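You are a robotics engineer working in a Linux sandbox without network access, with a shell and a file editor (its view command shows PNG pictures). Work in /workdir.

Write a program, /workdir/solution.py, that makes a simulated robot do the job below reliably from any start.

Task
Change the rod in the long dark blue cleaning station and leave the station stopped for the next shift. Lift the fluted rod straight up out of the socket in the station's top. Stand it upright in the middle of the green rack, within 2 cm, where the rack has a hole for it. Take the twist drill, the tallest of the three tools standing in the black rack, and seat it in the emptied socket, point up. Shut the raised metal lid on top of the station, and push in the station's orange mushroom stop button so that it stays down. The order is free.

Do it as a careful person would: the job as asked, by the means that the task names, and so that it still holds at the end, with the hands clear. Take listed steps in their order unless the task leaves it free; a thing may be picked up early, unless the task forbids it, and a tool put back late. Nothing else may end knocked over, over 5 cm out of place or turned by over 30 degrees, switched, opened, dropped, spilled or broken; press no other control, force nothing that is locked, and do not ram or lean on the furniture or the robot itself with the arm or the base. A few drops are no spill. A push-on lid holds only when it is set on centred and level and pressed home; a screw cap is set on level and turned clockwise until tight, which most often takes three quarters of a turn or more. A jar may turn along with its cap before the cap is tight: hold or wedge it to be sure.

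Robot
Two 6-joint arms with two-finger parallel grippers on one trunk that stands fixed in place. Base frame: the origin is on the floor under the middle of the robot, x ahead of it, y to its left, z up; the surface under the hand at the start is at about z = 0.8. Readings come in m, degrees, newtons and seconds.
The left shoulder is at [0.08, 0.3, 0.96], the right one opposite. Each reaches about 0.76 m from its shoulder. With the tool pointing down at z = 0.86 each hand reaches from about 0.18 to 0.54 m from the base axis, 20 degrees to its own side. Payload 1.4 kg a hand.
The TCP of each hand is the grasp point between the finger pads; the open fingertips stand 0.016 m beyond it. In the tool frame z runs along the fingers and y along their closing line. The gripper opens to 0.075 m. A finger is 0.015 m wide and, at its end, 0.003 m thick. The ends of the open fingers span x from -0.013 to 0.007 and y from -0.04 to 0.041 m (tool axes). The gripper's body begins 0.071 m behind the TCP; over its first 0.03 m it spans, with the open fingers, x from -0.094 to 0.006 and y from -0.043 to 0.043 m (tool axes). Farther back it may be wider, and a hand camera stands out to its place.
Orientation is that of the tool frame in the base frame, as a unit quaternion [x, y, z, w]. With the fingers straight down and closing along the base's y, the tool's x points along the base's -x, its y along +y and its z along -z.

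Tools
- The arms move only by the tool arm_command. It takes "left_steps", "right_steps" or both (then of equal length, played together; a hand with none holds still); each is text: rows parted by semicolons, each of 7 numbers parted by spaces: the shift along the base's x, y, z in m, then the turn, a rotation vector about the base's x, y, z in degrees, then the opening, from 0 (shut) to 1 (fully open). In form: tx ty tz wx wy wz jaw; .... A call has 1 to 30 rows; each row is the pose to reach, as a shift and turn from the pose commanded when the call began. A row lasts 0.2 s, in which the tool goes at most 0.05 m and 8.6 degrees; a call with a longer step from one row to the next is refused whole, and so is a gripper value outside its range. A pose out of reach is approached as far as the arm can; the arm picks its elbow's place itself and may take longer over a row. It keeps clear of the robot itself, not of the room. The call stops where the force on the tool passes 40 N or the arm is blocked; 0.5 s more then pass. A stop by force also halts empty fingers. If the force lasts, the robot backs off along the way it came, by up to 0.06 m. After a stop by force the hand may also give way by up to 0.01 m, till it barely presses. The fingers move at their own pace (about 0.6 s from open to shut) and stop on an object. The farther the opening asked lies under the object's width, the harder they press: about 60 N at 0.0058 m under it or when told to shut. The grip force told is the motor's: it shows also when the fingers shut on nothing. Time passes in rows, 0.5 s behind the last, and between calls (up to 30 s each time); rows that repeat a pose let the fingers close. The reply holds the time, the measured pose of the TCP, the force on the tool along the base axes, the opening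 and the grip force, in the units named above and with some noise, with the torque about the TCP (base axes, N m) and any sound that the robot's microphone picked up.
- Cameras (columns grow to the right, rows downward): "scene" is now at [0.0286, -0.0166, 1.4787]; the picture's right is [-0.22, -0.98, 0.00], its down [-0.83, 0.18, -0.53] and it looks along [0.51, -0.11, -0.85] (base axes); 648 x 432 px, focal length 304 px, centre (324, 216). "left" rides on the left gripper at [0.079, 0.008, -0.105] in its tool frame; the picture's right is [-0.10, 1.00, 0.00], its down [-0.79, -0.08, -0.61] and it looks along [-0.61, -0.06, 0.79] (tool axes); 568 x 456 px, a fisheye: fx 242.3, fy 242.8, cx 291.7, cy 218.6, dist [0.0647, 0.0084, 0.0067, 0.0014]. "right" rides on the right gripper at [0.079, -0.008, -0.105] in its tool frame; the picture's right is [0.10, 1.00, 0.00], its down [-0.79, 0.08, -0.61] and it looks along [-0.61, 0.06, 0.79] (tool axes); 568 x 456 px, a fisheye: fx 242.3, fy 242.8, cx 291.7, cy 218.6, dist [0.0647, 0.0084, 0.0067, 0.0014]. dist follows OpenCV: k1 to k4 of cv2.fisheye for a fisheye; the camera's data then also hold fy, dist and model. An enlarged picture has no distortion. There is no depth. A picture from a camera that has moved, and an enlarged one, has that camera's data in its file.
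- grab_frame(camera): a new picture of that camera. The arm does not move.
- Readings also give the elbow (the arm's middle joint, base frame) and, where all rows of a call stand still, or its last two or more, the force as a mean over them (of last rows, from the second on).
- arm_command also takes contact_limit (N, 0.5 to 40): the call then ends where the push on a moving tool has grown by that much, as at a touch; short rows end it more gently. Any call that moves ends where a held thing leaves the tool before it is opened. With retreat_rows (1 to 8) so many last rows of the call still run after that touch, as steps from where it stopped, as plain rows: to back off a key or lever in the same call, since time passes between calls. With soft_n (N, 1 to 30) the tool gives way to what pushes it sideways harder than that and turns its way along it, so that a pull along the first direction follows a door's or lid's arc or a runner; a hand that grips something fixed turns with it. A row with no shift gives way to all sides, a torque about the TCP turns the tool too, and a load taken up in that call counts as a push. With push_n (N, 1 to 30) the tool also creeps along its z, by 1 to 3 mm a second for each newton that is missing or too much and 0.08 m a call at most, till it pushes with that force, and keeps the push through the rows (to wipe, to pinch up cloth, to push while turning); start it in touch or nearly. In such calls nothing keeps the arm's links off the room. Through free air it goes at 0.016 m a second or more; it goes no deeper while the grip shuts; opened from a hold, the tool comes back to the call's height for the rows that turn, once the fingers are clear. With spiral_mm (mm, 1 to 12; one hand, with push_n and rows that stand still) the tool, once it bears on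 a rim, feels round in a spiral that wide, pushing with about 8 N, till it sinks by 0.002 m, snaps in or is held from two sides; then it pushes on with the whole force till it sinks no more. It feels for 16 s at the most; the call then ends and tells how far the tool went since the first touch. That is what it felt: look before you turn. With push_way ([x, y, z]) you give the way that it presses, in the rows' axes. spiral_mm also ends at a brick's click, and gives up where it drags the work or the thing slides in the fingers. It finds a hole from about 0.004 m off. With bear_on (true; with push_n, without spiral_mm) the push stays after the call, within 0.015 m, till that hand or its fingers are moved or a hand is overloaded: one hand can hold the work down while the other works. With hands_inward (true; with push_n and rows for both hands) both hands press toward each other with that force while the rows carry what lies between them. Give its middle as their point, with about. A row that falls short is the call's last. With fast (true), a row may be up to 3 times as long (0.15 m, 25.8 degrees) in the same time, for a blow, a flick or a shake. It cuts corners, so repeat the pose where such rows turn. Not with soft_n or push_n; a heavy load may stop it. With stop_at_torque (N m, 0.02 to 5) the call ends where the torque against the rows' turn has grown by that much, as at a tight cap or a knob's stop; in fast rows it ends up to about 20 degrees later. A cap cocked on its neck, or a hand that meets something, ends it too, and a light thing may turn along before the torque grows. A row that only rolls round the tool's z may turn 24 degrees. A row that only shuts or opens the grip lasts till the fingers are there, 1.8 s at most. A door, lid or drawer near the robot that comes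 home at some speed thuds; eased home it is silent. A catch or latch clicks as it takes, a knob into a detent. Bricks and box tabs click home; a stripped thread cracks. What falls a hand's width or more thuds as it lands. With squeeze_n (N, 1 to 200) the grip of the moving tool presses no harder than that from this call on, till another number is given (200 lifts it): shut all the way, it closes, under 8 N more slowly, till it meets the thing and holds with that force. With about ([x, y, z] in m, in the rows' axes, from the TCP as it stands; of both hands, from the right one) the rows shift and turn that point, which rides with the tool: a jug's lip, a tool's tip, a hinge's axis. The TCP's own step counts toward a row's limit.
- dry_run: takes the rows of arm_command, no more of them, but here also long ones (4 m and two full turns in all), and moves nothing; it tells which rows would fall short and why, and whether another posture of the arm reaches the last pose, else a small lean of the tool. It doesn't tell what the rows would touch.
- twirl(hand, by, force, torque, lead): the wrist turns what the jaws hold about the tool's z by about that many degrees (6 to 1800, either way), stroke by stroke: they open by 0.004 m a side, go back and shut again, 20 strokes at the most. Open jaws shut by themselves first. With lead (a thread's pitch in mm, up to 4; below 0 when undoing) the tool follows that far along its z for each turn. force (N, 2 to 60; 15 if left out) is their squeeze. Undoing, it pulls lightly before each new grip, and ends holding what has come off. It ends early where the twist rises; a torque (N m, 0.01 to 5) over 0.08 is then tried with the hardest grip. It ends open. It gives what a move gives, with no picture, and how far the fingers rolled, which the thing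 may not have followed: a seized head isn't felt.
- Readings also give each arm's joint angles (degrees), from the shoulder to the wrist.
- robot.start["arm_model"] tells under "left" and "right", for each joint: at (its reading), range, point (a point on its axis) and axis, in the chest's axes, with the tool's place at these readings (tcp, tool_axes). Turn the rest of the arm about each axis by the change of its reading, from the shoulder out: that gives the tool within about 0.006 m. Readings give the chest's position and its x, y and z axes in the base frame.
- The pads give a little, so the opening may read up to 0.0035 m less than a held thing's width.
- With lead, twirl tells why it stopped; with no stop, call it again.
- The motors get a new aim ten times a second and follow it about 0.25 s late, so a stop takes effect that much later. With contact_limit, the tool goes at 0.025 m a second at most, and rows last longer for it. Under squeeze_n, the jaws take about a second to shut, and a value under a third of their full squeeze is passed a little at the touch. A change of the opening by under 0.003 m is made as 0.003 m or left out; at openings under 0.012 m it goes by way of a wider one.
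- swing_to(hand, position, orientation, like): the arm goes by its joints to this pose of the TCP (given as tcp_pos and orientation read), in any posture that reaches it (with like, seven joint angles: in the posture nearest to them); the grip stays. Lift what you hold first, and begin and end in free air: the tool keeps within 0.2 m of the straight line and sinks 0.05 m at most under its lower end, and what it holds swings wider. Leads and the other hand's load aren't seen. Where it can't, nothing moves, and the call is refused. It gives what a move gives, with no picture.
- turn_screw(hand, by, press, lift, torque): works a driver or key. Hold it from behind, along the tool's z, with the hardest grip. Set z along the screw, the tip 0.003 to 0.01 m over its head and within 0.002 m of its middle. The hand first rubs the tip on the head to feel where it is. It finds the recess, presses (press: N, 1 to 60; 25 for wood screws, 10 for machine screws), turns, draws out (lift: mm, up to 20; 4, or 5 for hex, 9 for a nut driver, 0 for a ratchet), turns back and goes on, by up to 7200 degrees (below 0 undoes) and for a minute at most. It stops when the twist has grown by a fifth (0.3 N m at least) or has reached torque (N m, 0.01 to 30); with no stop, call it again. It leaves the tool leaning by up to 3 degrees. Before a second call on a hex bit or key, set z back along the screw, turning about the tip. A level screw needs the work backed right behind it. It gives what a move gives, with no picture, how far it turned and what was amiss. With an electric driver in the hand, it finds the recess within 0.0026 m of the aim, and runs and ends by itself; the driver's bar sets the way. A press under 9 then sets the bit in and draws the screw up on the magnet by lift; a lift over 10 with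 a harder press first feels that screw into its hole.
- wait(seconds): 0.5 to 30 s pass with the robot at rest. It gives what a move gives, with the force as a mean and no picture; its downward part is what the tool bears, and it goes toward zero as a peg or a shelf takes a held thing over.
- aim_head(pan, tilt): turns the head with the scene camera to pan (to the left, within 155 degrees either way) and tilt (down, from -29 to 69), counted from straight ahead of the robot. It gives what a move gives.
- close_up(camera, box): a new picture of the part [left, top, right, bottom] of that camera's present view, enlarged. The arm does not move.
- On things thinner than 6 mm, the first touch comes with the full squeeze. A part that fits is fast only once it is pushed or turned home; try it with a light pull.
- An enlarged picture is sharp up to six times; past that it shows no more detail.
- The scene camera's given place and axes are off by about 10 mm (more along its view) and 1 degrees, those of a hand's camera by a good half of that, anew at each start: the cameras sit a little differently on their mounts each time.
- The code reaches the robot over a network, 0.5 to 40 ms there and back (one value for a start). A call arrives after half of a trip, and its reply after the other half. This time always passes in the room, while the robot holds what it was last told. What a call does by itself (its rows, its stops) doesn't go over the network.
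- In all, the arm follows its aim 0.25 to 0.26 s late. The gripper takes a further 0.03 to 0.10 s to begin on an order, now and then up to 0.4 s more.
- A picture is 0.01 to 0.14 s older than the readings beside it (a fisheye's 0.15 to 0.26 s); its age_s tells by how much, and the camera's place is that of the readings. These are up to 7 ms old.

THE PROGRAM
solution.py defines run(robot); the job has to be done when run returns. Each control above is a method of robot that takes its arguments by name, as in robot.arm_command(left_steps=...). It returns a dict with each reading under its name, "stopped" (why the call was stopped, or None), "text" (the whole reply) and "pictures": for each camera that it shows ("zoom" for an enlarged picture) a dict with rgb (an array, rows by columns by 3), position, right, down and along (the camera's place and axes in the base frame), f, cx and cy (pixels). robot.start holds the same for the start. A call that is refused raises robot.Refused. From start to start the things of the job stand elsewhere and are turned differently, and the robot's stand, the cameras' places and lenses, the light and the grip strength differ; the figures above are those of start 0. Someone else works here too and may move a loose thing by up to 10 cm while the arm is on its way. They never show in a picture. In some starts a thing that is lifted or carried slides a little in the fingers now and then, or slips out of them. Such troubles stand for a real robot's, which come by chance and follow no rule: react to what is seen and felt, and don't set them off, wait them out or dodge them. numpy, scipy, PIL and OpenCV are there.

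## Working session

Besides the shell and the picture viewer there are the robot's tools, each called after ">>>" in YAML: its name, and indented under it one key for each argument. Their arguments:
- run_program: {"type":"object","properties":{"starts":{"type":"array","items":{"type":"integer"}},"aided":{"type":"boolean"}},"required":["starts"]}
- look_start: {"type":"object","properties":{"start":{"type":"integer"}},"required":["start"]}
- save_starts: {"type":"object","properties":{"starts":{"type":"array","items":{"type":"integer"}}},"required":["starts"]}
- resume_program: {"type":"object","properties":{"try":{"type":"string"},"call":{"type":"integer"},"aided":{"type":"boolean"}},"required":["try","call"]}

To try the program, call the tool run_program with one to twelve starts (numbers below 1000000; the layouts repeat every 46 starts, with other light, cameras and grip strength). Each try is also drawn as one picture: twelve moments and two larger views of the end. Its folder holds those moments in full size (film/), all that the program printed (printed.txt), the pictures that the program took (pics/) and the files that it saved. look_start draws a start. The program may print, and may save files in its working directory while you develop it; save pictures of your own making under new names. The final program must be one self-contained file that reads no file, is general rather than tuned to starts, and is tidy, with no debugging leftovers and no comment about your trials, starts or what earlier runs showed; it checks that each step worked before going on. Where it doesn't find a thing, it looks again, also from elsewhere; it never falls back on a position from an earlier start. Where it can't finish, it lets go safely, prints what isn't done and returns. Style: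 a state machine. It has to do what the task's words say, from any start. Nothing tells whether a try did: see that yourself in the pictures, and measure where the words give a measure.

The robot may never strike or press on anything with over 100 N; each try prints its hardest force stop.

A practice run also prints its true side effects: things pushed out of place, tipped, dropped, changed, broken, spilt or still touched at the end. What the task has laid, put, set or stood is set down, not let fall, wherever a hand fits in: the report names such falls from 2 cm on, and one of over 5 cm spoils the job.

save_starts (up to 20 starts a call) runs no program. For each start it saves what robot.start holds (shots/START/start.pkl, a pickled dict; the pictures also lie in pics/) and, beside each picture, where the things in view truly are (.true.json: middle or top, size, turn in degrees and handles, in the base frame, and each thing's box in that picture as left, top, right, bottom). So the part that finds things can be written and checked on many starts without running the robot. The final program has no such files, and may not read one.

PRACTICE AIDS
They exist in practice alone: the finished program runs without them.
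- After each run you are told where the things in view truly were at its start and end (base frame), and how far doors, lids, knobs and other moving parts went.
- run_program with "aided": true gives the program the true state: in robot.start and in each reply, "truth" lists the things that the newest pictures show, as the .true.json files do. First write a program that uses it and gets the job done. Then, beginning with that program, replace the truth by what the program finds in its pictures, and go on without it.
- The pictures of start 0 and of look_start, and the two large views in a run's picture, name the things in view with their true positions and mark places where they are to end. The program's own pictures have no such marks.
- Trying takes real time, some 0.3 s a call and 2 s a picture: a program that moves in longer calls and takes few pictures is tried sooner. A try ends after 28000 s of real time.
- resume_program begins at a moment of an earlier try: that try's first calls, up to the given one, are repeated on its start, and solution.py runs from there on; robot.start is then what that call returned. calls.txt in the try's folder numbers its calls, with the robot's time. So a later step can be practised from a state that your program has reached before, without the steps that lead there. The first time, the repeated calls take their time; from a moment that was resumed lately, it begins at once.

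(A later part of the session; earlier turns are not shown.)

```bash
cd /workdir; ls; wc -l src/*.py; cat src/p1_core.py src/p3_arm.py
```

```text
__pycache__
dev
kin.py
kin2.py
mont.py
old
pics
runs
shots
solution.py
src
start0
tab.py
tab2.py
  202 src/p1_core.py
  366 src/p2_vision.py
  212 src/p3_arm.py
   95 src/p4_plan.py
  463 src/p5_job.py
 1338 total
"""Changes the rod in the cleaning station, shuts its lid and presses its stop button."""
import collections
import contextlib
import copy
import itertools

import cv2
import numpy as np
from scipy import ndimage
from scipy.optimize import least_squares
from scipy.spatial.transform import Rotation

UP = np.array([0.0, 0.0, 1.0])
TABLE = 0.8

# The arm: shoulder, link lengths, joint ranges, stiffness (N m / rad) and friction as an angle,
# which at the shoulder grows with each metre of reach.
SHOULDER = np.array([0.06, 0.3, 0.96])
SHOULDER_OUT, UPPER_ARM, WRIST = 0.02, 0.264, 0.0738
FOREARM = np.array([-0.06, 0.0, 0.245])
HAND = np.array([0.044, 0.0, 0.1665])
JOINT_LOW = np.radians([-148, -88, 25, -88, -88, -118])
JOINT_HIGH = np.radians([148, 118, 175, 88, 88, 118])
STIFFNESS = np.array([80.0, 80.0, 80.0, 10.0, 10.0, 10.0])
FRICTION = np.radians([0.2, 0.0, 0.5, 0.5, 0.2, 0.25])
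FRICTION_BY_REACH = np.radians([0.0, 1.4, 0.0, 0.0, 0.0, 0.0])
FULL_OPENING = 0.075


class Trouble(Exception):
    """A step did not work out."""


def unit(v):
    return v / np.linalg.norm(v, axis=-1, keepdims=True)


def turn(rotvec):
    return Rotation.from_rotvec(rotvec).as_matrix()


def rotvec(matrix):
    return Rotation.from_matrix(matrix).as_rotvec()


def spin(axis, angle):
    """The rotation about the x, y or z axis (0, 1, 2)."""
    i, j = (axis + 1) % 3, (axis + 2) % 3
    matrix = np.eye(3)
    matrix[i, i] = matrix[j, j] = np.cos(angle)
    matrix[j, i] = np.sin(angle)
    matrix[i, j] = -matrix[j, i]
    return matrix


def align(a, b):
    """The shortest rotation that takes direction a to direction b."""
    axis = np.cross(a, b)
    size = np.linalg.norm(axis)
    return turn(axis * np.arctan2(size, a @ b) / max(size, 1e-12))


def facing(heading, pitch):
    """Tool axes for fingers that point along a heading, pitched below level (degrees)."""
    return spin(2, np.radians(heading)) @ spin(1, np.radians(90 + pitch))


def level(heading):
    return np.array([np.cos(np.radians(heading)), np.sin(np.radians(heading)), 0.0])


class Frame:
    """The place and axes of a thing."""

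    def __init__(self, origin, axes=None):
        self.origin = np.array(origin, float)
        self.axes = np.eye(3) if axes is None else axes

    def __call__(self, local):
        return self.origin + np.asarray(local, float) @ self.axes.T

    def __mul__(self, other):
        return Frame(self(other.origin), self.axes @ other.axes)

    def local(self, points):
        return (np.asarray(points, float) - self.origin) @ self.axes

    def inverse(self):
        return Frame(self.local(np.zeros(3)), self.axes.T)

    def moved(self, change):
        """This frame shifted and turned along its own axes."""
        return self * Frame(change[:3], turn(change[3:]))

    def shifted(self, shift):
        return Frame(self.origin + shift, self.axes)

    @property
    def up(self):
        return self.axes[:, 2]


def chain(side, q):
    """The tool's frame, and each joint's place and axis at these joint angles."""
    base = spin(2, q[0])
    first = SHOULDER * [1, side, 1]
    shoulder = first + base[:, 0] * SHOULDER_OUT
    elbow = shoulder + (base @ spin(1, q[1]))[:, 2] * UPPER_ARM
    wrist = elbow + base @ spin(1, q[1] + q[2]) @ FOREARM
    link = base @ spin(1, q[1] + q[2] + q[3])
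    hand = wrist + link[:, 2] * WRIST
    axes = link @ spin(0, q[4]) @ spin(2, q[5])
    places = np.array([first, shoulder, elbow, wrist, hand, hand])
    hinges = np.array([UP, base[:, 1], base[:, 1], base[:, 1], link[:, 0], axes[:, 2]])
    return Frame(hand + axes @ HAND, axes), places, hinges


def jacobian(side, q, point):
    _, places, hinges = chain(side, q)
    return np.vstack([np.cross(hinges, point - places).T, hinges.T])


def solve(side, tool):
    """The joint angles that come nearest to a tool pose, and how much farther the arm could stretch."""
    hand = tool(-HAND) - SHOULDER * [1, side, 1]
    swivel = np.arctan2(hand[1], hand[0])
    local = spin(2, -swivel) @ tool.axes
    pitch = (np.arctan2(local[0, 2], local[2, 2]) + np.pi / 2) % (2 * np.pi) - np.pi / 2
    out = np.hypot(hand[0], hand[1]) - SHOULDER_OUT - WRIST * np.sin(pitch)
    rise = hand[2] - WRIST * np.cos(pitch)
    fore, crank = np.linalg.norm(FOREARM), np.arctan2(FOREARM[0], FOREARM[2])
    longest = np.linalg.norm(UPPER_ARM * UP + spin(1, JOINT_LOW[2]) @ FOREARM)
    span = min(np.hypot(out, rise), longest)
    bend = np.arccos(max((span ** 2 - UPPER_ARM ** 2 - fore ** 2) / (2 * UPPER_ARM * fore), -1))
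    lean = np.arctan2(out, rise) - np.arctan2(fore * np.sin(bend), UPPER_ARM + fore * np.cos(bend))
    q = [swivel, lean, bend - crank, pitch - lean - bend + crank,
         -np.arcsin(local[1, 2]), np.arctan2(local[1, 0], local[1, 1])]
    return np.array(q), longest - np.hypot(out, rise)


class View:
    """A picture with the place and the lens of the camera that took it."""

    def __init__(self, picture):
        self.rgb = picture['rgb'].astype(np.float32)
        axes = np.array([picture['right'], picture['down'], picture['along']]).T
        self.camera = Frame(picture['position'], Rotation.from_matrix(axes).as_matrix())
        self.focal = np.array([picture['f'], picture.get('fy', picture['f'])])
        self.centre = np.array([picture['cx'], picture['cy']]) - 0.5
        self.bulge = np.array(picture['dist']) if picture.get('model') == 'fisheye' else None
        self.size = np.array(self.rgb.shape[1::-1])

    def bent(self, angle):
        return angle * np.polyval(np.r_[self.bulge[::-1], 1.0], angle ** 2)

    def project(self, points):
        local = self.camera.local(points)
        if self.bulge is None:
            return local[..., :2] / np.maximum(local[..., 2:], 1e-6) * self.focal + self.centre
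        off = np.linalg.norm(local[..., :2], axis=-1, keepdims=True) + 1e-12
        angle = np.minimum(np.arctan2(off, local[..., 2:]), 1.5)
        return local[..., :2] * self.bent(angle) / off * self.focal + self.centre

    def rays(self, pixels):
        flat = (np.asarray(pixels, float) - self.centre) / self.focal
        off = np.linalg.norm(flat, axis=-1, keepdims=True) + 1e-12
        if self.bulge is None:
            angle = np.arctan(off)
        else:
            table = np.linspace(0, 1.5, 600)
            angle = np.interp(off, self.bent(table), table)
        return np.concatenate([flat / off * np.sin(angle), np.cos(angle)], -1) @ self.camera.axes.T

    def meet(self, pixels, frame):
        """Where the rays of these pixels meet a frame's x-y plane, in that frame."""
        rays, eye = self.rays(pixels) @ frame.axes, frame.local(self.camera.origin)
        return eye - rays * eye[2] / rays[..., 2:]

    def carried(self, motion):
        """The same picture, with the camera's place moved."""
        other = copy.copy(self)
        other.camera = motion * self.camera
        return other

    def box(self, points, least):
        """A square of the picture round these points, at least so many pixels wide."""
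        pixels = self.project(points).reshape(-1, 2)
        low, high = np.clip(pixels.min(0), 0, self.size), np.clip(pixels.max(0), 0, self.size)
        half = np.minimum(max(least, (high - low).max()), self.size) / 2
        middle = np.clip((low + high) / 2, half, self.size - half)
        return [int(v) for v in np.r_[middle - half, middle + half]]

    def shows(self, pixels, border=2):
        inside = ((pixels > border) & (pixels < self.size - 1 - border)).all(-1)
        if self.bulge is not None:
            inside &= np.linalg.norm((pixels - self.centre) / self.focal, axis=-1) < 1.15
        return inside

    def sample(self, pixels):
        pixels = pixels.astype(np.float32)
        return cv2.remap(self.rgb, pixels[..., 0], pixels[..., 1], cv2.INTER_LINEAR,
                         borderMode=cv2.BORDER_REPLICATE)
class Rig:
    """The robot with its latest readings, what it has heard, and its head camera."""

    def __init__(self, robot):
        self.robot = robot
        self.readings = dict(robot.start)
        self.sounds = []

    def call(self, name, **arguments):
        try:
            reply = getattr(self.robot, name)(**arguments)
        except self.robot.Refused as refusal:
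            raise Trouble(f'{name} was refused: {refusal}') from refusal
        self.readings.update(reply)
        self.sounds += [line for line in reply['text'].splitlines() if line.startswith('heard')]
        return reply

    def heard(self, sound):
        return any(sound in line for line in self.sounds)

    def picture(self, camera, box=None):
        if box is None:
            return View(self.call('grab_frame', camera=camera)['pictures'][camera])
        return View(self.call('close_up', camera=camera, box=box)['pictures']['zoom'])

    def head(self, pan, tilt):
        self.call('aim_head', pan=float(pan), tilt=float(tilt))
        return self.picture('scene')


class Arm:
    """One arm with its camera. Poses are true ones, as far as the camera has told the errors of the readings."""

    def __init__(self, rig, name):
        self.rig, self.name = rig, name
        self.side = 1 if name == 'left' else -1
        self.signs = np.array([-self.side, 1, 1, 1, -self.side, -self.side])
        self.bias = np.zeros(6)
        self.mount = np.zeros(3)
        self.evidence = []
        self.aim = self.read()
        self.way = np.zeros(6)
        self.load, self.bearer = 0.0, np.zeros(3)
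        self.opening = FULL_OPENING
        self.lens = View(rig.robot.start['pictures'][name]).carried(self.tool().inverse())

    def read(self):
        """The motors' angles, sharpened by the finer reading of the TCP."""
        told = np.array(self.rig.readings[self.name + '_joint angles'])[[0, 1, 3, 4, 5, 6]]
        q = np.radians(told - [0, 0, 0, 0, 90, 0]) * self.signs
        tcp = chain(self.side, q)[0].origin
        shifts = jacobian(self.side, q, tcp)[:3]
        miss = self.rig.readings[self.name + '_tcp_pos'] - tcp
        return q + shifts.T @ np.linalg.solve(shifts @ shifts.T + 0.01 * np.eye(3), miss)

    def joints(self):
        return self.read() + self.bias

    def tool(self, q=None):
        return chain(self.side, self.joints() if q is None else q)[0]

    def width(self):
        return self.rig.readings[self.name + '_grip_width']

    def look(self, points=None, least=95):
        """A picture from the hand, enlarged round the points if there are any."""
        tool = self.tool() * Frame(self.mount)
        box = None if points is None else self.lens.carried(tool).box(points, least)
        return self.rig.picture(self.name, box).carried(tool * self.tool(self.read()).inverse())

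    def would_see(self, tool, points):
        lens = self.lens.carried(tool * Frame(self.mount))
        return lens.shows(lens.project(points)).all()

    def find_camera(self):
        """Looks at the open fingertips against the ceiling, to tell where the camera really sits."""
        shade = 0
        for index, (swivel, wrist) in enumerate([(40, -15), (40, -27), (30, -5), (50, -35), (20, -20)]):
            self.swing(np.radians([swivel * self.side, -20, 100, wrist, 0, 0]))
            tool = self.tool()
            view = self.look(tool(FINGERTIPS * [1, 1.5, 1]))
            bright = cv2.GaussianBlur(view.rgb.max(-1), (0, 0), 0.7)
            shade = np.maximum(shade, bright / np.percentile(bright[:len(bright) // 2], 25))
            tips = find_fingertips(shade, view.project(tool(FINGERTIPS.mean(0)))[0]) if index else None
            if tips is not None:
                fit = least_squares(lambda shift: (view.project(tool(FINGERTIPS - shift)) - tips).ravel(), np.zeros(3))
                if np.abs(fit.fun).max() < 4 and np.linalg.norm(fit.x) < 0.045:
                    self.mount = fit.x
                    return
        raise Trouble(f'the {self.name} fingertips were not made out')

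    def learn(self, frame, height):
        """Works a level thing of known height, just seen, into the joints' errors; gives its frame anew."""
        held = self.tool().inverse() * frame
        moves = jacobian(self.side, self.joints(), frame.origin)[[4, 3, 2]] * [[1], [-1], [1]]
        misses = np.r_[-frame.up[:2], height - frame.origin[2]] + moves @ self.bias
        self.evidence.append(np.c_[moves, misses] / [[0.008], [0.008], [0.002]])
        rows = np.vstack(self.evidence + [np.c_[np.diag(1 / np.radians([1, 1, 1, 2, 2, 2])), np.zeros(6)]])
        self.bias = np.linalg.lstsq(rows[:, :6], rows[:, 6], rcond=None)[0]
        return self.tool() * held

    def play(self, aims):
        """Sends these motor aims as rows, split where a step is too long. Tells why it stopped, if it did."""
        rows = []
        for last, aim in zip([self.aim] + aims, aims):
            for parts in itertools.count(1):
                steps = [last + (aim - last) * k / parts for k in range(parts + 1)]
                hops = [self.tool(a).inverse() * self.tool(b) for a, b in zip(steps, steps[1:])]
                if all(np.linalg.norm(h.origin) < 0.045 and np.linalg.norm(rotvec(h.axes)) < 0.14 for h in hops):
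                    break
            rows += steps[1:]
        for first in range(0, len(rows), 30):
            start, batch = self.tool(self.aim), rows[first:first + 30]
            table = [[*(tool.origin - start.origin), *np.degrees(rotvec(tool.axes @ start.axes.T)),
                      self.opening / FULL_OPENING] for tool in map(self.tool, batch)]
            text = '; '.join(' '.join(f'{value:.6f}' for value in row) for row in table)
            stopped = self.rig.call('arm_command', **{self.name + '_steps': text})['stopped']
            if stopped:
                self.aim, self.way, self.load = self.read(), np.zeros(6), 0.0
                return stopped
            self.aim = batch[-1]
        return None

    def lead(self, q):
        """How far the motors' aim must lie ahead of the joints, for their friction and for the load."""
        tool = self.tool(q)
        reach = np.linalg.norm((tool.origin - SHOULDER * [1, self.side, 1])[:2])
        give = jacobian(self.side, q, tool(self.bearer))[2] / STIFFNESS
        return self.way * (FRICTION + FRICTION_BY_REACH * reach) + self.load * give

    def follow(self, path, afresh=False):
        """Takes the joints along a path.

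        What the motors now lag beyond their lead is kept up on short moves, and dropped if the move starts afresh.
        """
        at, aims = self.joints(), []
        lag = 0 if afresh else np.clip(self.aim - self.read() - self.lead(at), -0.035, 0.035)
        for q in path:
            moving = np.abs(q - at) > 0.001
            self.way = np.where(moving, np.sign(q - at), self.way)
            at = np.where(moving, q, at)
            aims.append(np.clip(at - self.bias + lag + self.lead(at), JOINT_LOW, JOINT_HIGH))
        stopped = self.play(aims + aims[-1:])
        if stopped:
            raise Trouble(f'the {self.name} arm was stopped: {stopped}')

    def bear(self, load, bearer=np.zeros(3), rows=3):
        """Makes a point of the tool bear so many newtons, or press down if under zero. Tells of a stop."""
        before = self.lead(self.joints())
        self.load, self.bearer = load, bearer
        change = self.lead(self.joints()) - before
        return self.play([self.aim + change * k / rows for k in range(1, rows + 1)])

    def steer(self, held, goal, rise_weight=1.0):
        """One small step that brings a held frame to the goal's place and its up to the goal's.

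        A joint that turns back must cross its friction, which is never exact, so it rather stays.
        """
        q = self.joints()
        foot = self.tool() * held
        weights = np.array([1, 1, rise_weight, 0.03, 0.03])
        miss = np.r_[goal.origin - foot.origin, np.cross(foot.up, goal.up)[:2]] * weights
        moves = jacobian(self.side, q, foot.origin)[:5] * weights[:, None]
        effort = np.array([0.15, 0.02, 0.02, 0.015, 0.015, 0.03])
        options = []
        for free in itertools.product((0, 1), repeat=6):
            some = moves * free
            change = np.linalg.solve(some.T @ some + np.diag(effort ** 2), some.T @ miss)
            doubt = np.linalg.norm(moves, axis=0) * np.where(change * self.way < 0, 0.003, 0.0005) * free
            beyond = change * np.where(change < 0, q - self.bias + change < JOINT_LOW, q - self.bias + change > JOINT_HIGH)
            options.append((np.sum(np.r_[moves @ change - miss, effort * change, doubt, beyond] ** 2), change))
        self.follow([q + min(options, key=lambda option: option[0])[1]])

    def leeway(self, tool):
        """Degrees left to a joint's limit at a pose, or millimetres to the arm's full stretch, if that is less."""
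        q, spare = solve(self.side, tool)
        left = np.r_[np.delete(q - self.bias - JOINT_LOW, 2), JOINT_HIGH - q + self.bias]
        return min(np.degrees(left.min()), 1000 * spare)

    def reach(self, tool):
        if self.leeway(tool) < -6:
            raise Trouble(f'the {self.name} arm cannot reach {np.round(tool.origin, 3)}')
        return np.clip(solve(self.side, tool)[0], JOINT_LOW + self.bias, JOINT_HIGH + self.bias)

    def line(self, goal, step=0.02):
        """Moves the tool along a straight line."""
        start = self.tool()
        hop = start.inverse() * goal
        change = np.r_[hop.origin, rotvec(hop.axes)]
        count = int(max(np.linalg.norm(change[:3]) / step, np.linalg.norm(change[3:]) / 0.09)) + 1
        self.follow([self.reach(start.moved(change * k / count)) for k in range(1, count + 1)])

    def swing(self, *goals):
        """Moves all joints evenly to each set of angles in turn, easing in and out."""
        path = []
        for start, goal in zip((self.joints(),) + goals, goals):
            count = int(np.abs(goal - start).max() / 0.07) + 2
            path += [start + (goal - start) * (1 - np.cos(np.pi * k / count)) / 2 for k in range(1, count + 1)]
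        self.follow(path, afresh=True)

    def grip(self, opening):
        self.opening = opening
        self.play([self.aim] * 5)

    def anchor(self, q):
        """Swings to these motor angles by the robot's own planner, which makes the aim known exactly."""
        tool = self.tool(q)
        told = np.degrees(q * self.signs) + [0, 0, 0, 0, 90, 0]
        self.rig.call('swing_to', hand=self.name, position=tool.origin.tolist(),
                      orientation=Rotation.from_matrix(tool.axes).as_quat().tolist(),
                      like=np.insert(told, 2, 0.0).tolist())
        self.aim, self.way = q.copy(), np.zeros(6)
```

```bash
cd /workdir; cat src/p4_plan.py src/p5_job.py
```

```text
ROD_LENGTH, DRILL_LENGTH, ROD_WEIGHT = 0.1, 0.089, 1.0
GRIP_BELOW_TOP, GRIP_OPENING = 0.012, 0.03
TIP = FINGERTIPS.mean(0)

# Balls (x, y, z, radius in the tool frame) that cover the camera, its stalk, the gripper and the fingers.
HAND_BALLS = np.array([[0.085, 0, -0.113, 0.015], [0.06, 0, -0.11, 0.012], [0.035, 0, -0.11, 0.012],
                       *([-0.005, y, -0.085, 0.02] for y in (-0.045, -0.015, 0.015, 0.045)),
                       *([-0.005, y, -0.045, 0.014] for y in (-0.025, 0.025)),
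                       *([-0.002, y, z, 0.009] for y in (-0.015, 0.015) for z in (-0.018, 0.007)),
                       [-0.03, 0, -0.13, 0.04], [-0.044, 0, -0.19, 0.04]])


def grasp(length, pitch, ahead=0.0):
    """The frame of a rod's foot in the tool frame, when fingers of this pitch hold it near its top, ahead of the TCP."""
    axes = facing(0, pitch).T
    return Frame(ahead * UP - (length - GRIP_BELOW_TOP) * axes[:, 2], axes)


def headed(frame, heading):
    """The frame with the same place and up, and its x along a heading."""
    return Frame(frame.origin, align(UP, frame.up) @ spin(2, np.radians(heading)))


def bearing(side, point):
    """The heading from a shoulder to a point."""
    return np.degrees(np.arctan2(point[1] - SHOULDER[1] * side, point[0] - SHOULDER[0]))


def folded(swivel):
    return np.r_[swivel, np.radians([-20, 115, 50, 0, 0])]


def raised(q, degrees):
    """Joint angles with the hand lifted."""
    return np.clip(q + np.radians([0, -0.3, -1, 0.8, 0, 0]) * degrees, JOINT_LOW + 0.08, JOINT_HIGH - 0.08)


def block(frame, low, high):
    return frame, np.array(low), np.array(high)


def clearance(tool, blocks, balls=HAND_BALLS):
    """The least distance from the balls on the tool to the blocks."""
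    centres = tool(balls[:, :3])
    gaps = [np.linalg.norm(np.maximum(np.maximum(low - frame.local(centres), frame.local(centres) - high), 0), axis=1)
            for frame, low, high in blocks]
    return (np.min(gaps, 0) - balls[:, 3]).min()


class Hole:
    """One hole of a rack, or the socket."""

    def __init__(self, holder, index):
        self.holder, self.index = holder, index

    def mouth(self, heading=0.0):
        frame = self.holder.frame
        return headed(Frame(frame(self.holder.holes[self.index]), frame.axes), heading)

    def pose(self, held, heading, height, back=0.0):
        """The tool's pose with a held rod's foot at a height over the mouth."""
        return self.mouth(heading) * Frame([-back, 0, height]) * held.inverse()

    def hover(self, arm, held, heading, height, watching=False):
        """The tool's pose over the hole, drawn back as far as the arm's length asks, or the camera's view of it."""
        rim = self.mouth()(circle(8) * self.holder.rim)
        for back in np.arange(0, 0.06, 0.003):
            tool = self.pose(held, heading, max(height - watching * 0.3 * back, min(height, 0.014)), back)
            if solve(arm.side, tool)[1] > 0.003 and (not watching or arm.would_see(tool, rim)):
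                break
        return tool

    def best_heading(self, arm, held, blocks):
        """The best heading for working a rod at this hole, after its score: under zero where it gets tight."""
        best = (-99.0, 0.0)
        others = [self.holder.frame(self.holder.holes[index]) for index in self.holder.tools if index != self.index]
        for heading in bearing(arm.side, self.mouth().origin) + np.arange(-125, 126, 2.5):
            tools = [self.pose(held, heading, height) for height in (0.006, -self.holder.depth)]
            room = min(arm.leeway(tool) for tool in tools) - 2
            if room < -15:
                continue
            tools.append(self.hover(arm, held, heading, 0.022, watching=True))
            gap = min(clearance(tool, blocks) for tool in tools)
            score = min(room, 1000 * gap, 10) + min(gap, 0.04) * 50 - abs(solve(arm.side, tools[0])[0][4])
            for ahead, beside, _ in map(self.mouth(heading).local, others):
                score -= max(0.0, 1 - abs(beside) / 0.022) * (8 if ahead < 0 else 3)
            best = max(best, (score, heading))
        return best


class Piece:
    """A rod that has to go into another hole. Its own hole is None while it is held or lies about."""

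    def __init__(self, name, length, hole, goal):
        self.name, self.length, self.hole, self.goal = name, length, hole, goal
class Job:
    """The state machine. Each state is a method that checks its own work and gives the next state."""

    def __init__(self, robot):
        self.rig = Rig(robot)
        self.arms = [Arm(self.rig, 'left'), Arm(self.rig, 'right')]
        self.worker = None
        self.green, self.black, self.socket = Rack('green rack', 3, True), Rack('black rack', 4, False), Socket()
        self.button = None
        self.piece, self.held = None, None
        self.done, self.failures = set(), collections.Counter()

    # ---- getting about ----

    def nearer(self, point):
        return self.arms[int(point[1] < 0)]

    def blocks(self, but=None):
        """What the hands must keep clear of, but for the tool in one hole."""
        station = self.socket.frame
        found = [block(Frame([0, 0, 0]), [0, -2, 0], [2, 2, TABLE + 0.016]),
                 block(Frame([0, 0, 0]), [-1, -0.45, 0], [0.17, 0.45, 0.89]),
                 block(station, [-0.087, -0.46, -0.1], [0.2, 0.45, 0.0]),
                 block(self.button, [-0.025, -0.05, 0], [0.15, 0.05, CAP_HEIGHT])]
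        if 'lid' not in self.done:
            found.append(block(station, [-0.02, -0.07, 0], [0.065, -0.02, 0.145]))
        found += [block(rack.frame, [*-rack.half, -0.04], [*rack.half, 0]) for rack in (self.green, self.black)]
        for holder in (self.green, self.black, self.socket):
            found += [block(Hole(holder, index).mouth(), [-ROD_RADIUS, -ROD_RADIUS, 0], [ROD_RADIUS, ROD_RADIUS, height])
                      for index, height in holder.tools.items()
                      if not (but and holder is but.holder and index == but.index)]
        return found

    def balls(self, arm):
        """The balls that cover a hand and what it holds."""
        if not self.held or arm is not self.worker:
            return HAND_BALLS
        return np.vstack([HAND_BALLS, np.c_[self.held(np.outer([0, 0.02, 0.04, 0.06], UP)), np.full(4, 0.008)]])

    def travel(self, arm, goal):
        """Takes an arm to these joint angles over the things on the bench, by the shortest way that is clear."""
        start, blocks, balls = arm.joints(), self.blocks(), self.balls(arm)
        if abs(start[0]) > 1.3 and start[1] < -0.3:
            arm.swing(folded(goal[0]))
            start = arm.joints()

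        def gap(stops):
            return min(clearance(arm.tool(a + (b - a) * part), blocks, balls)
                       for a, b in zip([start] + stops, stops) for part in np.linspace(0, 1, 16))

        enough = min(0.035, *(clearance(arm.tool(q), blocks, balls) - 0.002 for q in (start, goal)))
        ways = [[goal]] + [[raised(start, by), raised(goal, by), goal] for by in (12, 25)]
        arm.swing(*max(ways, key=lambda stops: min(gap(stops), enough)))

    def park(self, arm):
        if abs(arm.joints()[0]) < 1.3:
            self.travel(arm, folded(arm.joints()[0]))
        arm.swing(folded(1.4 * arm.side))

    def view_from(self, arm, point, stands):
        """Goes to the first stand (heading, pitch, way back, height) that the arm reaches with ease."""
        for heading, pitch, back, height in stands:
            tool = Frame(point - back * level(heading) + height * UP, facing(heading, pitch))
            if arm.leeway(tool) > 4:
                return self.travel(arm, arm.reach(tool))
        raise Trouble(f'the {arm.name} hand cannot get a view of {np.round(point, 2)}')

    def withdraw(self):
        """Lifts each hand that is near something straight off it."""
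        for arm in self.arms:
            for _ in range(8):
                if not self.button or clearance(arm.tool(), self.blocks(), self.balls(arm)) > 0.025:
                    break
                with contextlib.suppress(Trouble):
                    arm.line(self.lifted(arm, 0.015), step=0.004)

    def lifted(self, arm, rise):
        """The tool's pose so much higher, and nearer to the shoulder if the arm's length asks it."""
        tool = arm.tool().shifted(rise * UP)
        short = max(0.002 - solve(arm.side, tool)[1], 0)
        return tool.shifted(-short * level(bearing(arm.side, tool.origin)))

    # ---- looking ----

    def search(self, rack):
        """Finds a rack with the head, sweeping the bench."""
        for tilt_by, x in ((0, 0.36), (6, 0.45), (-6, 0.28)):
            for y in sorted((0.0, 0.3, -0.3, 0.6, -0.6), key=lambda y: abs(y - rack.frame.origin[1])):
                near = Frame([x, y, RACK_TOP], rack.frame.axes)
                view = self.rig.head(np.degrees(np.arctan2(y, x)), min(62 - 25 * abs(y) + tilt_by, 68))
                view = self.rig.picture('scene', view.box(near(circle(16) * 0.24), 120))
                frame = rack.find(view, near, 0.26, 0.15, FROM_HEAD)
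                if frame:
                    view = self.rig.picture('scene', self.rig.picture('scene').box(frame(rack.holes * 2.4), 110))
                    frame = rack.refine(view, frame, (0.004, 0.004, 0.01), FROM_HEAD)
                if frame:
                    rack.frame, rack.overview = frame, (view, frame)
                    return
        raise Trouble(f'the {rack.name} was not found')

    def sight_rack(self, rack):
        """Looks at a rack from above with the hand's camera, and learns the arm's errors from it."""
        arm = self.worker
        for attempt, back in enumerate((0.0, 0.1, 0.0, 0.05)):
            if attempt == 2:
                self.park(arm)
                self.search(rack)
            middle = rack.frame.origin
            heading = bearing(arm.side, middle)
            self.view_from(arm, middle, [(heading, pitch, back, 0.16 + back / 2) for pitch in (60, 70, 80, 90, 45)])
            frame = rack.find(arm.look(), rack.frame, 0.19, 0.4, LOOSE)
            if frame:
                view = arm.look(frame(rack.holes * 1.5) + np.array([0, 0.08])[:, None, None] * UP)
                frame = rack.refine(view, frame, (0.003, 0.003, 0.006), LOOSE)
            if frame:
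                rack.measure_tools([rack.overview, (view, frame)])
                print('DBG tools', rack.name, {k: round(float(v), 3) for k, v in rack.tools.items()})
                rack.frame = arm.learn(frame, RACK_TOP)
                return view, frame
        raise Trouble(f'the {rack.name} is not where it was seen')

    def sight_station(self, arm, near, finder, size):
        """Finds the socket's ring or the button's disc with the hand's camera, and learns the arm's errors."""
        heading = bearing(arm.side, near.origin)
        for aside, height in ((0, 0.14), (12, 0.12), (-12, 0.16)):
            self.view_from(arm, near.origin, [(heading + aside, pitch, back, height)
                                              for back in (0.11, 0.14, 0.17) for pitch in (35, 28)])
            frame = finder(arm.look(near(circle(8) * 0.1)), near, 0.08, LOOSE)
            frame = frame and finder(arm.look(frame(circle(8) * size)), frame, 0.01, LOOSE)
            if frame:
                frame = arm.learn(frame, STATION_TOP)
                return Frame(frame.origin, align(near.up, frame.up) @ near.axes)
        raise Trouble('a part of the station is not where it was expected')

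    def sight(self, holder):
        if holder is self.socket:
            holder.frame = self.sight_station(self.worker, holder.frame, holder.find, 0.03)
        else:
            self.sight_rack(holder)

    def track(self, holder, must=True):
        """Follows the socket or a rack from close by. Gives the picture, or None if it was not made out."""
        near = holder.frame
        around = near(holder.holes[:, None] + circle(8) * 0.022)
        view = self.worker.look(np.vstack([*around, near(0.02 * UP)]))
        for reach in ((0.004, 0.003, 0.004), (0.014, 0.01, 0.014)):
            frame = holder.refine(view, near, reach, TIGHT if holder is self.socket else LOOSE)
            if frame:
                holder.frame = frame
                return view
        if must:
            raise Trouble(f'the {holder.name} was lost from view')
        return None

    # ---- handling rods ----

    def holding(self):
        return 0.005 < self.worker.width() < 0.013

    def check_hold(self):
        if not self.holding():
            raise Trouble('the fingers hold nothing')

    def plan_grasp(self, hole):
        """The heading and the grasp for the piece in a hole, such that it can be set into its goal as well."""
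        arm, piece, blocks, plans = self.worker, self.piece, self.blocks(hole), []
        for pitch, ahead in [(pitch, 0.0) for pitch in np.arange(25, 9, -2.5)] + [(15, 0.005), (12.5, 0.005)]:
            held = grasp(piece.length, pitch, ahead)
            (here, heading), (there, _) = (h.best_heading(arm, held, blocks) for h in (hole, piece.goal))
            plans.append((min(here, there, 8) + 0.1 * pitch - 600 * ahead, heading, held))
        _, heading, held = max(plans, key=lambda plan: plan[0])
        print('DBG plan', np.round([p[0] for p in plans], 1), round(heading - bearing(arm.side, hole.mouth().origin)))
        return heading, held

    def take(self, hole):
        """Lifts the piece straight out of a hole."""
        arm, depth = self.worker, hole.holder.depth
        heading, held = self.plan_grasp(hole)
        arm.grip(GRIP_OPENING)
        self.travel(arm, arm.reach(hole.hover(arm, held, heading, 0.05)))
        arm.line(hole.hover(arm, held, heading, 0.014, watching=True))
        self.track(hole.holder)
        arm.line(hole.pose(held, heading, 0.008 - depth), step=0.008)
        for _ in range(6):
            self.track(hole.holder, must=False)
            bottom = hole.mouth(heading) * Frame(-depth * UP)
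            foot = bottom.inverse() * arm.tool() * held
            print('DBG pick', np.round(1000 * foot.origin, 1), np.round(np.degrees(foot.up[:2]), 1))
            if np.abs(foot.origin / [0.0025, 0.0015, 0.002]).max() < 1 and np.abs(foot.up[:2]).max() < 0.035:
                break
            arm.steer(held, bottom)
        arm.grip(0.0)
        if not self.holding():
            arm.grip(GRIP_OPENING)
            raise Trouble(f'the fingers missed the {self.piece.name}')
        self.track(hole.holder, must=False)
        found = arm.tool().inverse() * hole.mouth(heading) * Frame(-depth * UP)
        self.held = Frame(found.origin * [1, 0, 1], align(held.up, unit(found.up * [1, 0, 1])) @ held.axes)
        print('DBG held', arm.width(), np.round(1000 * found.origin, 1), np.round(found.up, 3))
        self.piece.hole = None
        hole.holder.tools.pop(hole.index, None)
        arm.bear(ROD_WEIGHT)
        for _ in range(6):
            height = self.foot(hole, heading).origin[2]
            print('DBG lift', np.round(1000 * self.foot(hole, heading).origin, 1))
            if height > 0.003:
                break
            arm.line(arm.tool().shifted(min(0.008 - height, 0.012) * hole.mouth().up), step=0.004)
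        arm.line(hole.hover(arm, self.held, heading, 0.06))
        self.check_hold()

    def foot(self, hole, heading):
        """The frame of the held rod's foot, as seen from a hole's mouth."""
        return hole.mouth(heading).inverse() * self.worker.tool() * self.held

    def measure_held(self, play):
        """Tells from a close picture how the rod now sits in the fingers."""
        arm = self.worker
        foot = arm.tool() * self.held
        view = arm.look(foot([[0, 0, -play - 0.004], [0, 0, play + 0.016]]))
        place = fit_foot(view, foot, play)
        if place is not None:
            grip = foot(self.held.local(np.zeros(3))[2] * UP)
            self.held = arm.tool().inverse() * Frame(place, align(foot.up, unit(grip - place)) @ foot.axes)
        return place is not None

    def gauge(self, hole, heading):
        """Lowers the held rod to just over a hole, and measures on the way how it has slid in the fingers."""
        arm, play = self.worker, 0.014
        for _ in range(4):
            self.check_hold()
            self.track(hole.holder)
            measured = self.measure_held(play)
            foot = self.foot(hole, heading)
            print('DBG gauge', np.round(1000 * foot.origin, 1), np.round(np.degrees(foot.up[:2]), 1))
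            if measured and np.linalg.norm(foot.origin - 0.008 * UP) < 0.006 and np.abs(foot.up[:2]).max() < 0.05:
                return
            play = 0.005 if measured else 0.02
            arm.line(hole.pose(self.held, heading, 0.009), step=0.006)

    def find_mouth(self, hole, heading, aim):
        """Steers the held rod's foot to a place over a hole and down. Tells whether it went in."""
        arm, misses = self.worker, 0
        for step in range(14):
            if step:
                self.check_hold()
                self.track(hole.holder)
            foot = self.foot(hole, heading)
            height, off = foot.origin[2], np.linalg.norm((foot.origin - aim)[:2])
            print('DBG seek', np.round(1000 * foot.origin, 1), np.round(np.degrees(foot.up[:2]), 1), misses)
            if height < -0.004 or misses >= 3:
                break
            if off > 0.0012:
                goal = np.clip(height - 0.003, 0.0025, 0.006)
            elif height > 0.0045:
                goal = 0.002
            else:
                goal, misses = min(height - 0.004, -0.003), misses + (height < 0.001)
            arm.steer(self.held, hole.mouth(heading) * Frame(aim + goal * UP), 0.5)
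        return height < -0.004

    def sink(self, hole, heading):
        """Takes the rod's foot down to the bottom of the hole that it is in."""
        arm, stalls, before = self.worker, 0, np.inf
        while True:
            left = hole.holder.depth + self.foot(hole, heading).origin[2]
            stalls, before = stalls + (left > before - 0.0015), left
            print('DBG seat', np.round(1000 * self.foot(hole, heading).origin, 1))
            if left < 0.002 or stalls > 1:
                break
            arm.line(arm.tool().shifted(-min(left, 0.005) * hole.mouth().up), step=0.004)
        arm.bear(-2.0)
        left = hole.holder.depth + self.foot(hole, heading).origin[2]
        print('DBG pushed', np.round(1000 * self.foot(hole, heading).origin, 1))
        arm.bear(0.0)
        if left > 0.009:
            raise Trouble(f'the {self.piece.name} does not go down in the {hole.holder.name}')

    def put(self, hole):
        """Sets the held piece down to the bottom of a hole, lets go and lifts the hand off it."""
        arm = self.worker
        self.sight(hole.holder)
        self.check_hold()
        score, heading = hole.best_heading(arm, self.held, self.blocks())
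        print('DBG put', round(score, 1), round(heading - bearing(arm.side, hole.mouth().origin)))
        if score < -8:
            raise Trouble(f'the {hole.holder.name} is out of reach')
        arm.bear(ROD_WEIGHT, rows=1)
        self.travel(arm, arm.reach(hole.hover(arm, self.held, heading, 0.065)))
        arm.line(hole.hover(arm, self.held, heading, 0.022, watching=True), step=0.01)
        for beyond in (-0.0004, -0.002, 0.0012):
            self.gauge(hole, heading)
            if self.find_mouth(hole, heading, np.array([beyond, 0, 0])):
                break
            arm.line(arm.tool().shifted(0.008 * UP), step=0.004)
        else:
            raise Trouble(f'the hole of the {hole.holder.name} was not found')
        self.sink(hole, heading)
        arm.grip(GRIP_OPENING)
        held, self.held, self.piece.hole = self.held, None, hole
        hole.holder.tools[hole.index] = self.piece.length - hole.holder.depth
        arm.swing(arm.reach(self.lifted(arm, 0.02)))
        arm.line(hole.hover(arm, held, heading, 0.014, watching=True))
        standing = stands_in(self.track(hole.holder), hole.mouth(heading))
        arm.line(hole.hover(arm, held, heading, 0.05))
        if not standing:
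            self.piece.hole = None
            del hole.holder.tools[hole.index]
            raise Trouble(f'nothing stands in the {hole.holder.name}')

    # ---- the states ----

    def begin(self):
        for arm in self.arms:
            arm.swing(arm.joints() + np.radians([0, -12, -10, 5, 0, 0]))
            arm.anchor(np.radians([40 * arm.side, -20, 100, -15, 0, 0]))
            arm.find_camera()
            arm.swing(folded(1.4 * arm.side))
        return self.survey

    def survey(self):
        for pan, tilt in ((0, 48), (-25, 45), (25, 45), (-50, 40), (0, 30)):
            view = self.rig.head(pan, tilt)
            button = find_button(view, Frame([0.7, 0, STATION_TOP]), (0.3, 0.8), FROM_HEAD)
            if button:
                break
        else:
            raise Trouble('the stop button was not found')
        place = view.meet(view.project(button.origin), Frame(STATION_TOP * UP)) + STATION_TOP * UP
        self.button = Frame(place, spin(2, station_turn(view, place)))
        self.socket.frame = self.button * Frame(BUTTON_TO_SOCKET)
        self.socket.tools[0] = ROD_LENGTH - self.socket.depth
        for rack, beside in ((self.green, 0.05), (self.black, -0.15)):
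            rack.frame = Frame([0.35, self.socket.frame.origin[1] + beside, RACK_TOP])
            self.search(rack)
        self.worker = self.nearer(self.socket.frame.origin)
        return self.press_button

    def press_button(self):
        arm = self.nearer(self.button.origin)
        arm.grip(0.0)
        disc = self.sight_station(arm, self.button, find_button, 0.065)
        heading = bearing(arm.side, disc.origin)

        def over(height):
            return Frame(disc(height * UP), facing(heading, pitch)) * Frame(-TIP)

        for pitch in (40, 35, 30, 25, 20, 15):
            if arm.leeway(over(0.06)) > 8:
                break
        arm.line(over(CAP_HEIGHT + 0.025))
        view = arm.look(disc(circle(8) * 0.06))
        disc = find_button(view, disc, 0.01, LOOSE) or disc
        print('DBG cap before', cap_height(view, disc), pitch)
        self.rig.sounds.clear()
        arm.line(over(CAP_HEIGHT - 0.002), step=0.006)
        for force in range(4, 21, 2):
            if arm.bear(-force, TIP, rows=4) or self.rig.heard('click'):
                break
        print('DBG force', force, self.rig.sounds, disc.local(arm.tool()(TIP)))
        arm.bear(0.0, rows=4)
        arm.swing(arm.reach(over(CAP_HEIGHT + 0.025)))
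        view = arm.look(disc(circle(8) * 0.06))
        disc = find_button(view, disc, 0.01, LOOSE)
        down = self.rig.heard('click') or (disc and cap_height(view, disc) < CAP_HEIGHT - 0.7 * CAP_TRAVEL)
        print('DBG cap after', disc and cap_height(view, disc))
        arm.line(arm.tool().shifted(0.04 * UP - 0.1 * level(heading)))
        if not down:
            raise Trouble('the stop button did not stay down')
        self.done.add('button')
        if arm is not self.worker:
            self.park(arm)
        return self.inspect

    def inspect(self):
        for rack in (self.black, self.green):
            self.sight_rack(rack)
        return self.shut_lid

    def shut_lid(self):
        arm = self.worker
        arm.grip(0.0)
        self.sight(self.socket)

        def at(x, y, z):
            """The fingertips at a place by the socket, or as near as the arm is long."""
            place = self.socket.frame([x, y, z])
            tool = Frame(place, facing(bearing(arm.side, place), 8)) * Frame(-TIP)
            return tool * Frame(min(solve(arm.side, tool)[1] - 0.002, 0) * UP)

        arm.line(at(-0.09, -0.005, 0.085))
        self.track(self.socket, must=False)
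        self.rig.sounds.clear()
        arm.line(at(-0.04, -0.005, 0.106))
        arm.line(at(-0.002, -0.012, 0.106), step=0.01)
        for y, z in ((-0.065, 0.1), (-0.095, 0.088), (-0.11, 0.08), (-0.12, 0.072), (-0.13, 0.066)):
            arm.line(at(-0.002, y, z), step=0.008)
            print('DBG lid', y, self.rig.sounds)
            if self.rig.heard('click'):
                break
        arm.line(at(-0.06, -0.06, 0.11))
        if not self.rig.heard('click'):
            raise Trouble('the lid did not fall shut')
        self.done.add('lid')
        return self.choose_rod

    def choose_rod(self):
        self.piece = Piece('rod', ROD_LENGTH, Hole(self.socket, 0), Hole(self.green, 4))
        return self.take_piece

    def choose_drill(self):
        self.sight_rack(self.black)
        tools = self.black.tools
        self.piece = Piece('drill', DRILL_LENGTH, Hole(self.black, max(tools, key=tools.get)), Hole(self.socket, 0))
        return self.take_piece

    def take_piece(self):
        if self.failures['take_piece']:
            self.sight(self.piece.hole.holder)
        self.take(self.piece.hole)
        return self.set_piece

    def set_piece(self):
        self.put(self.piece.goal)
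        self.done.add(self.piece.name)
        return self.next_piece

    def next_piece(self):
        self.failures.clear()
        return self.choose_drill if self.piece.name == 'rod' and not self.socket.tools else self.finish

    def finish(self):
        self.park(self.worker)
        return None

    def after_trouble(self, state):
        """The state to go on with: the same once more, or what is left to do without it."""
        self.failures[state.__name__] += 1
        if self.held and not self.holding():
            self.held, self.worker.load = None, 0.0
        self.withdraw()
        if state in (self.take_piece, self.set_piece):
            if self.held:
                state = self.set_piece
            elif not self.piece.hole:
                return None
            else:
                state = self.take_piece
        if self.failures[state.__name__] < 3:
            return state
        return None


def run(robot):
    job = Job(robot)
    state = job.begin
    while state:
        print('DBG state', state.__name__)
        try:
            state = state()
        except Trouble as trouble:
            print(f'{state.__name__}: {trouble}')
            state = job.after_trouble(state)
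```

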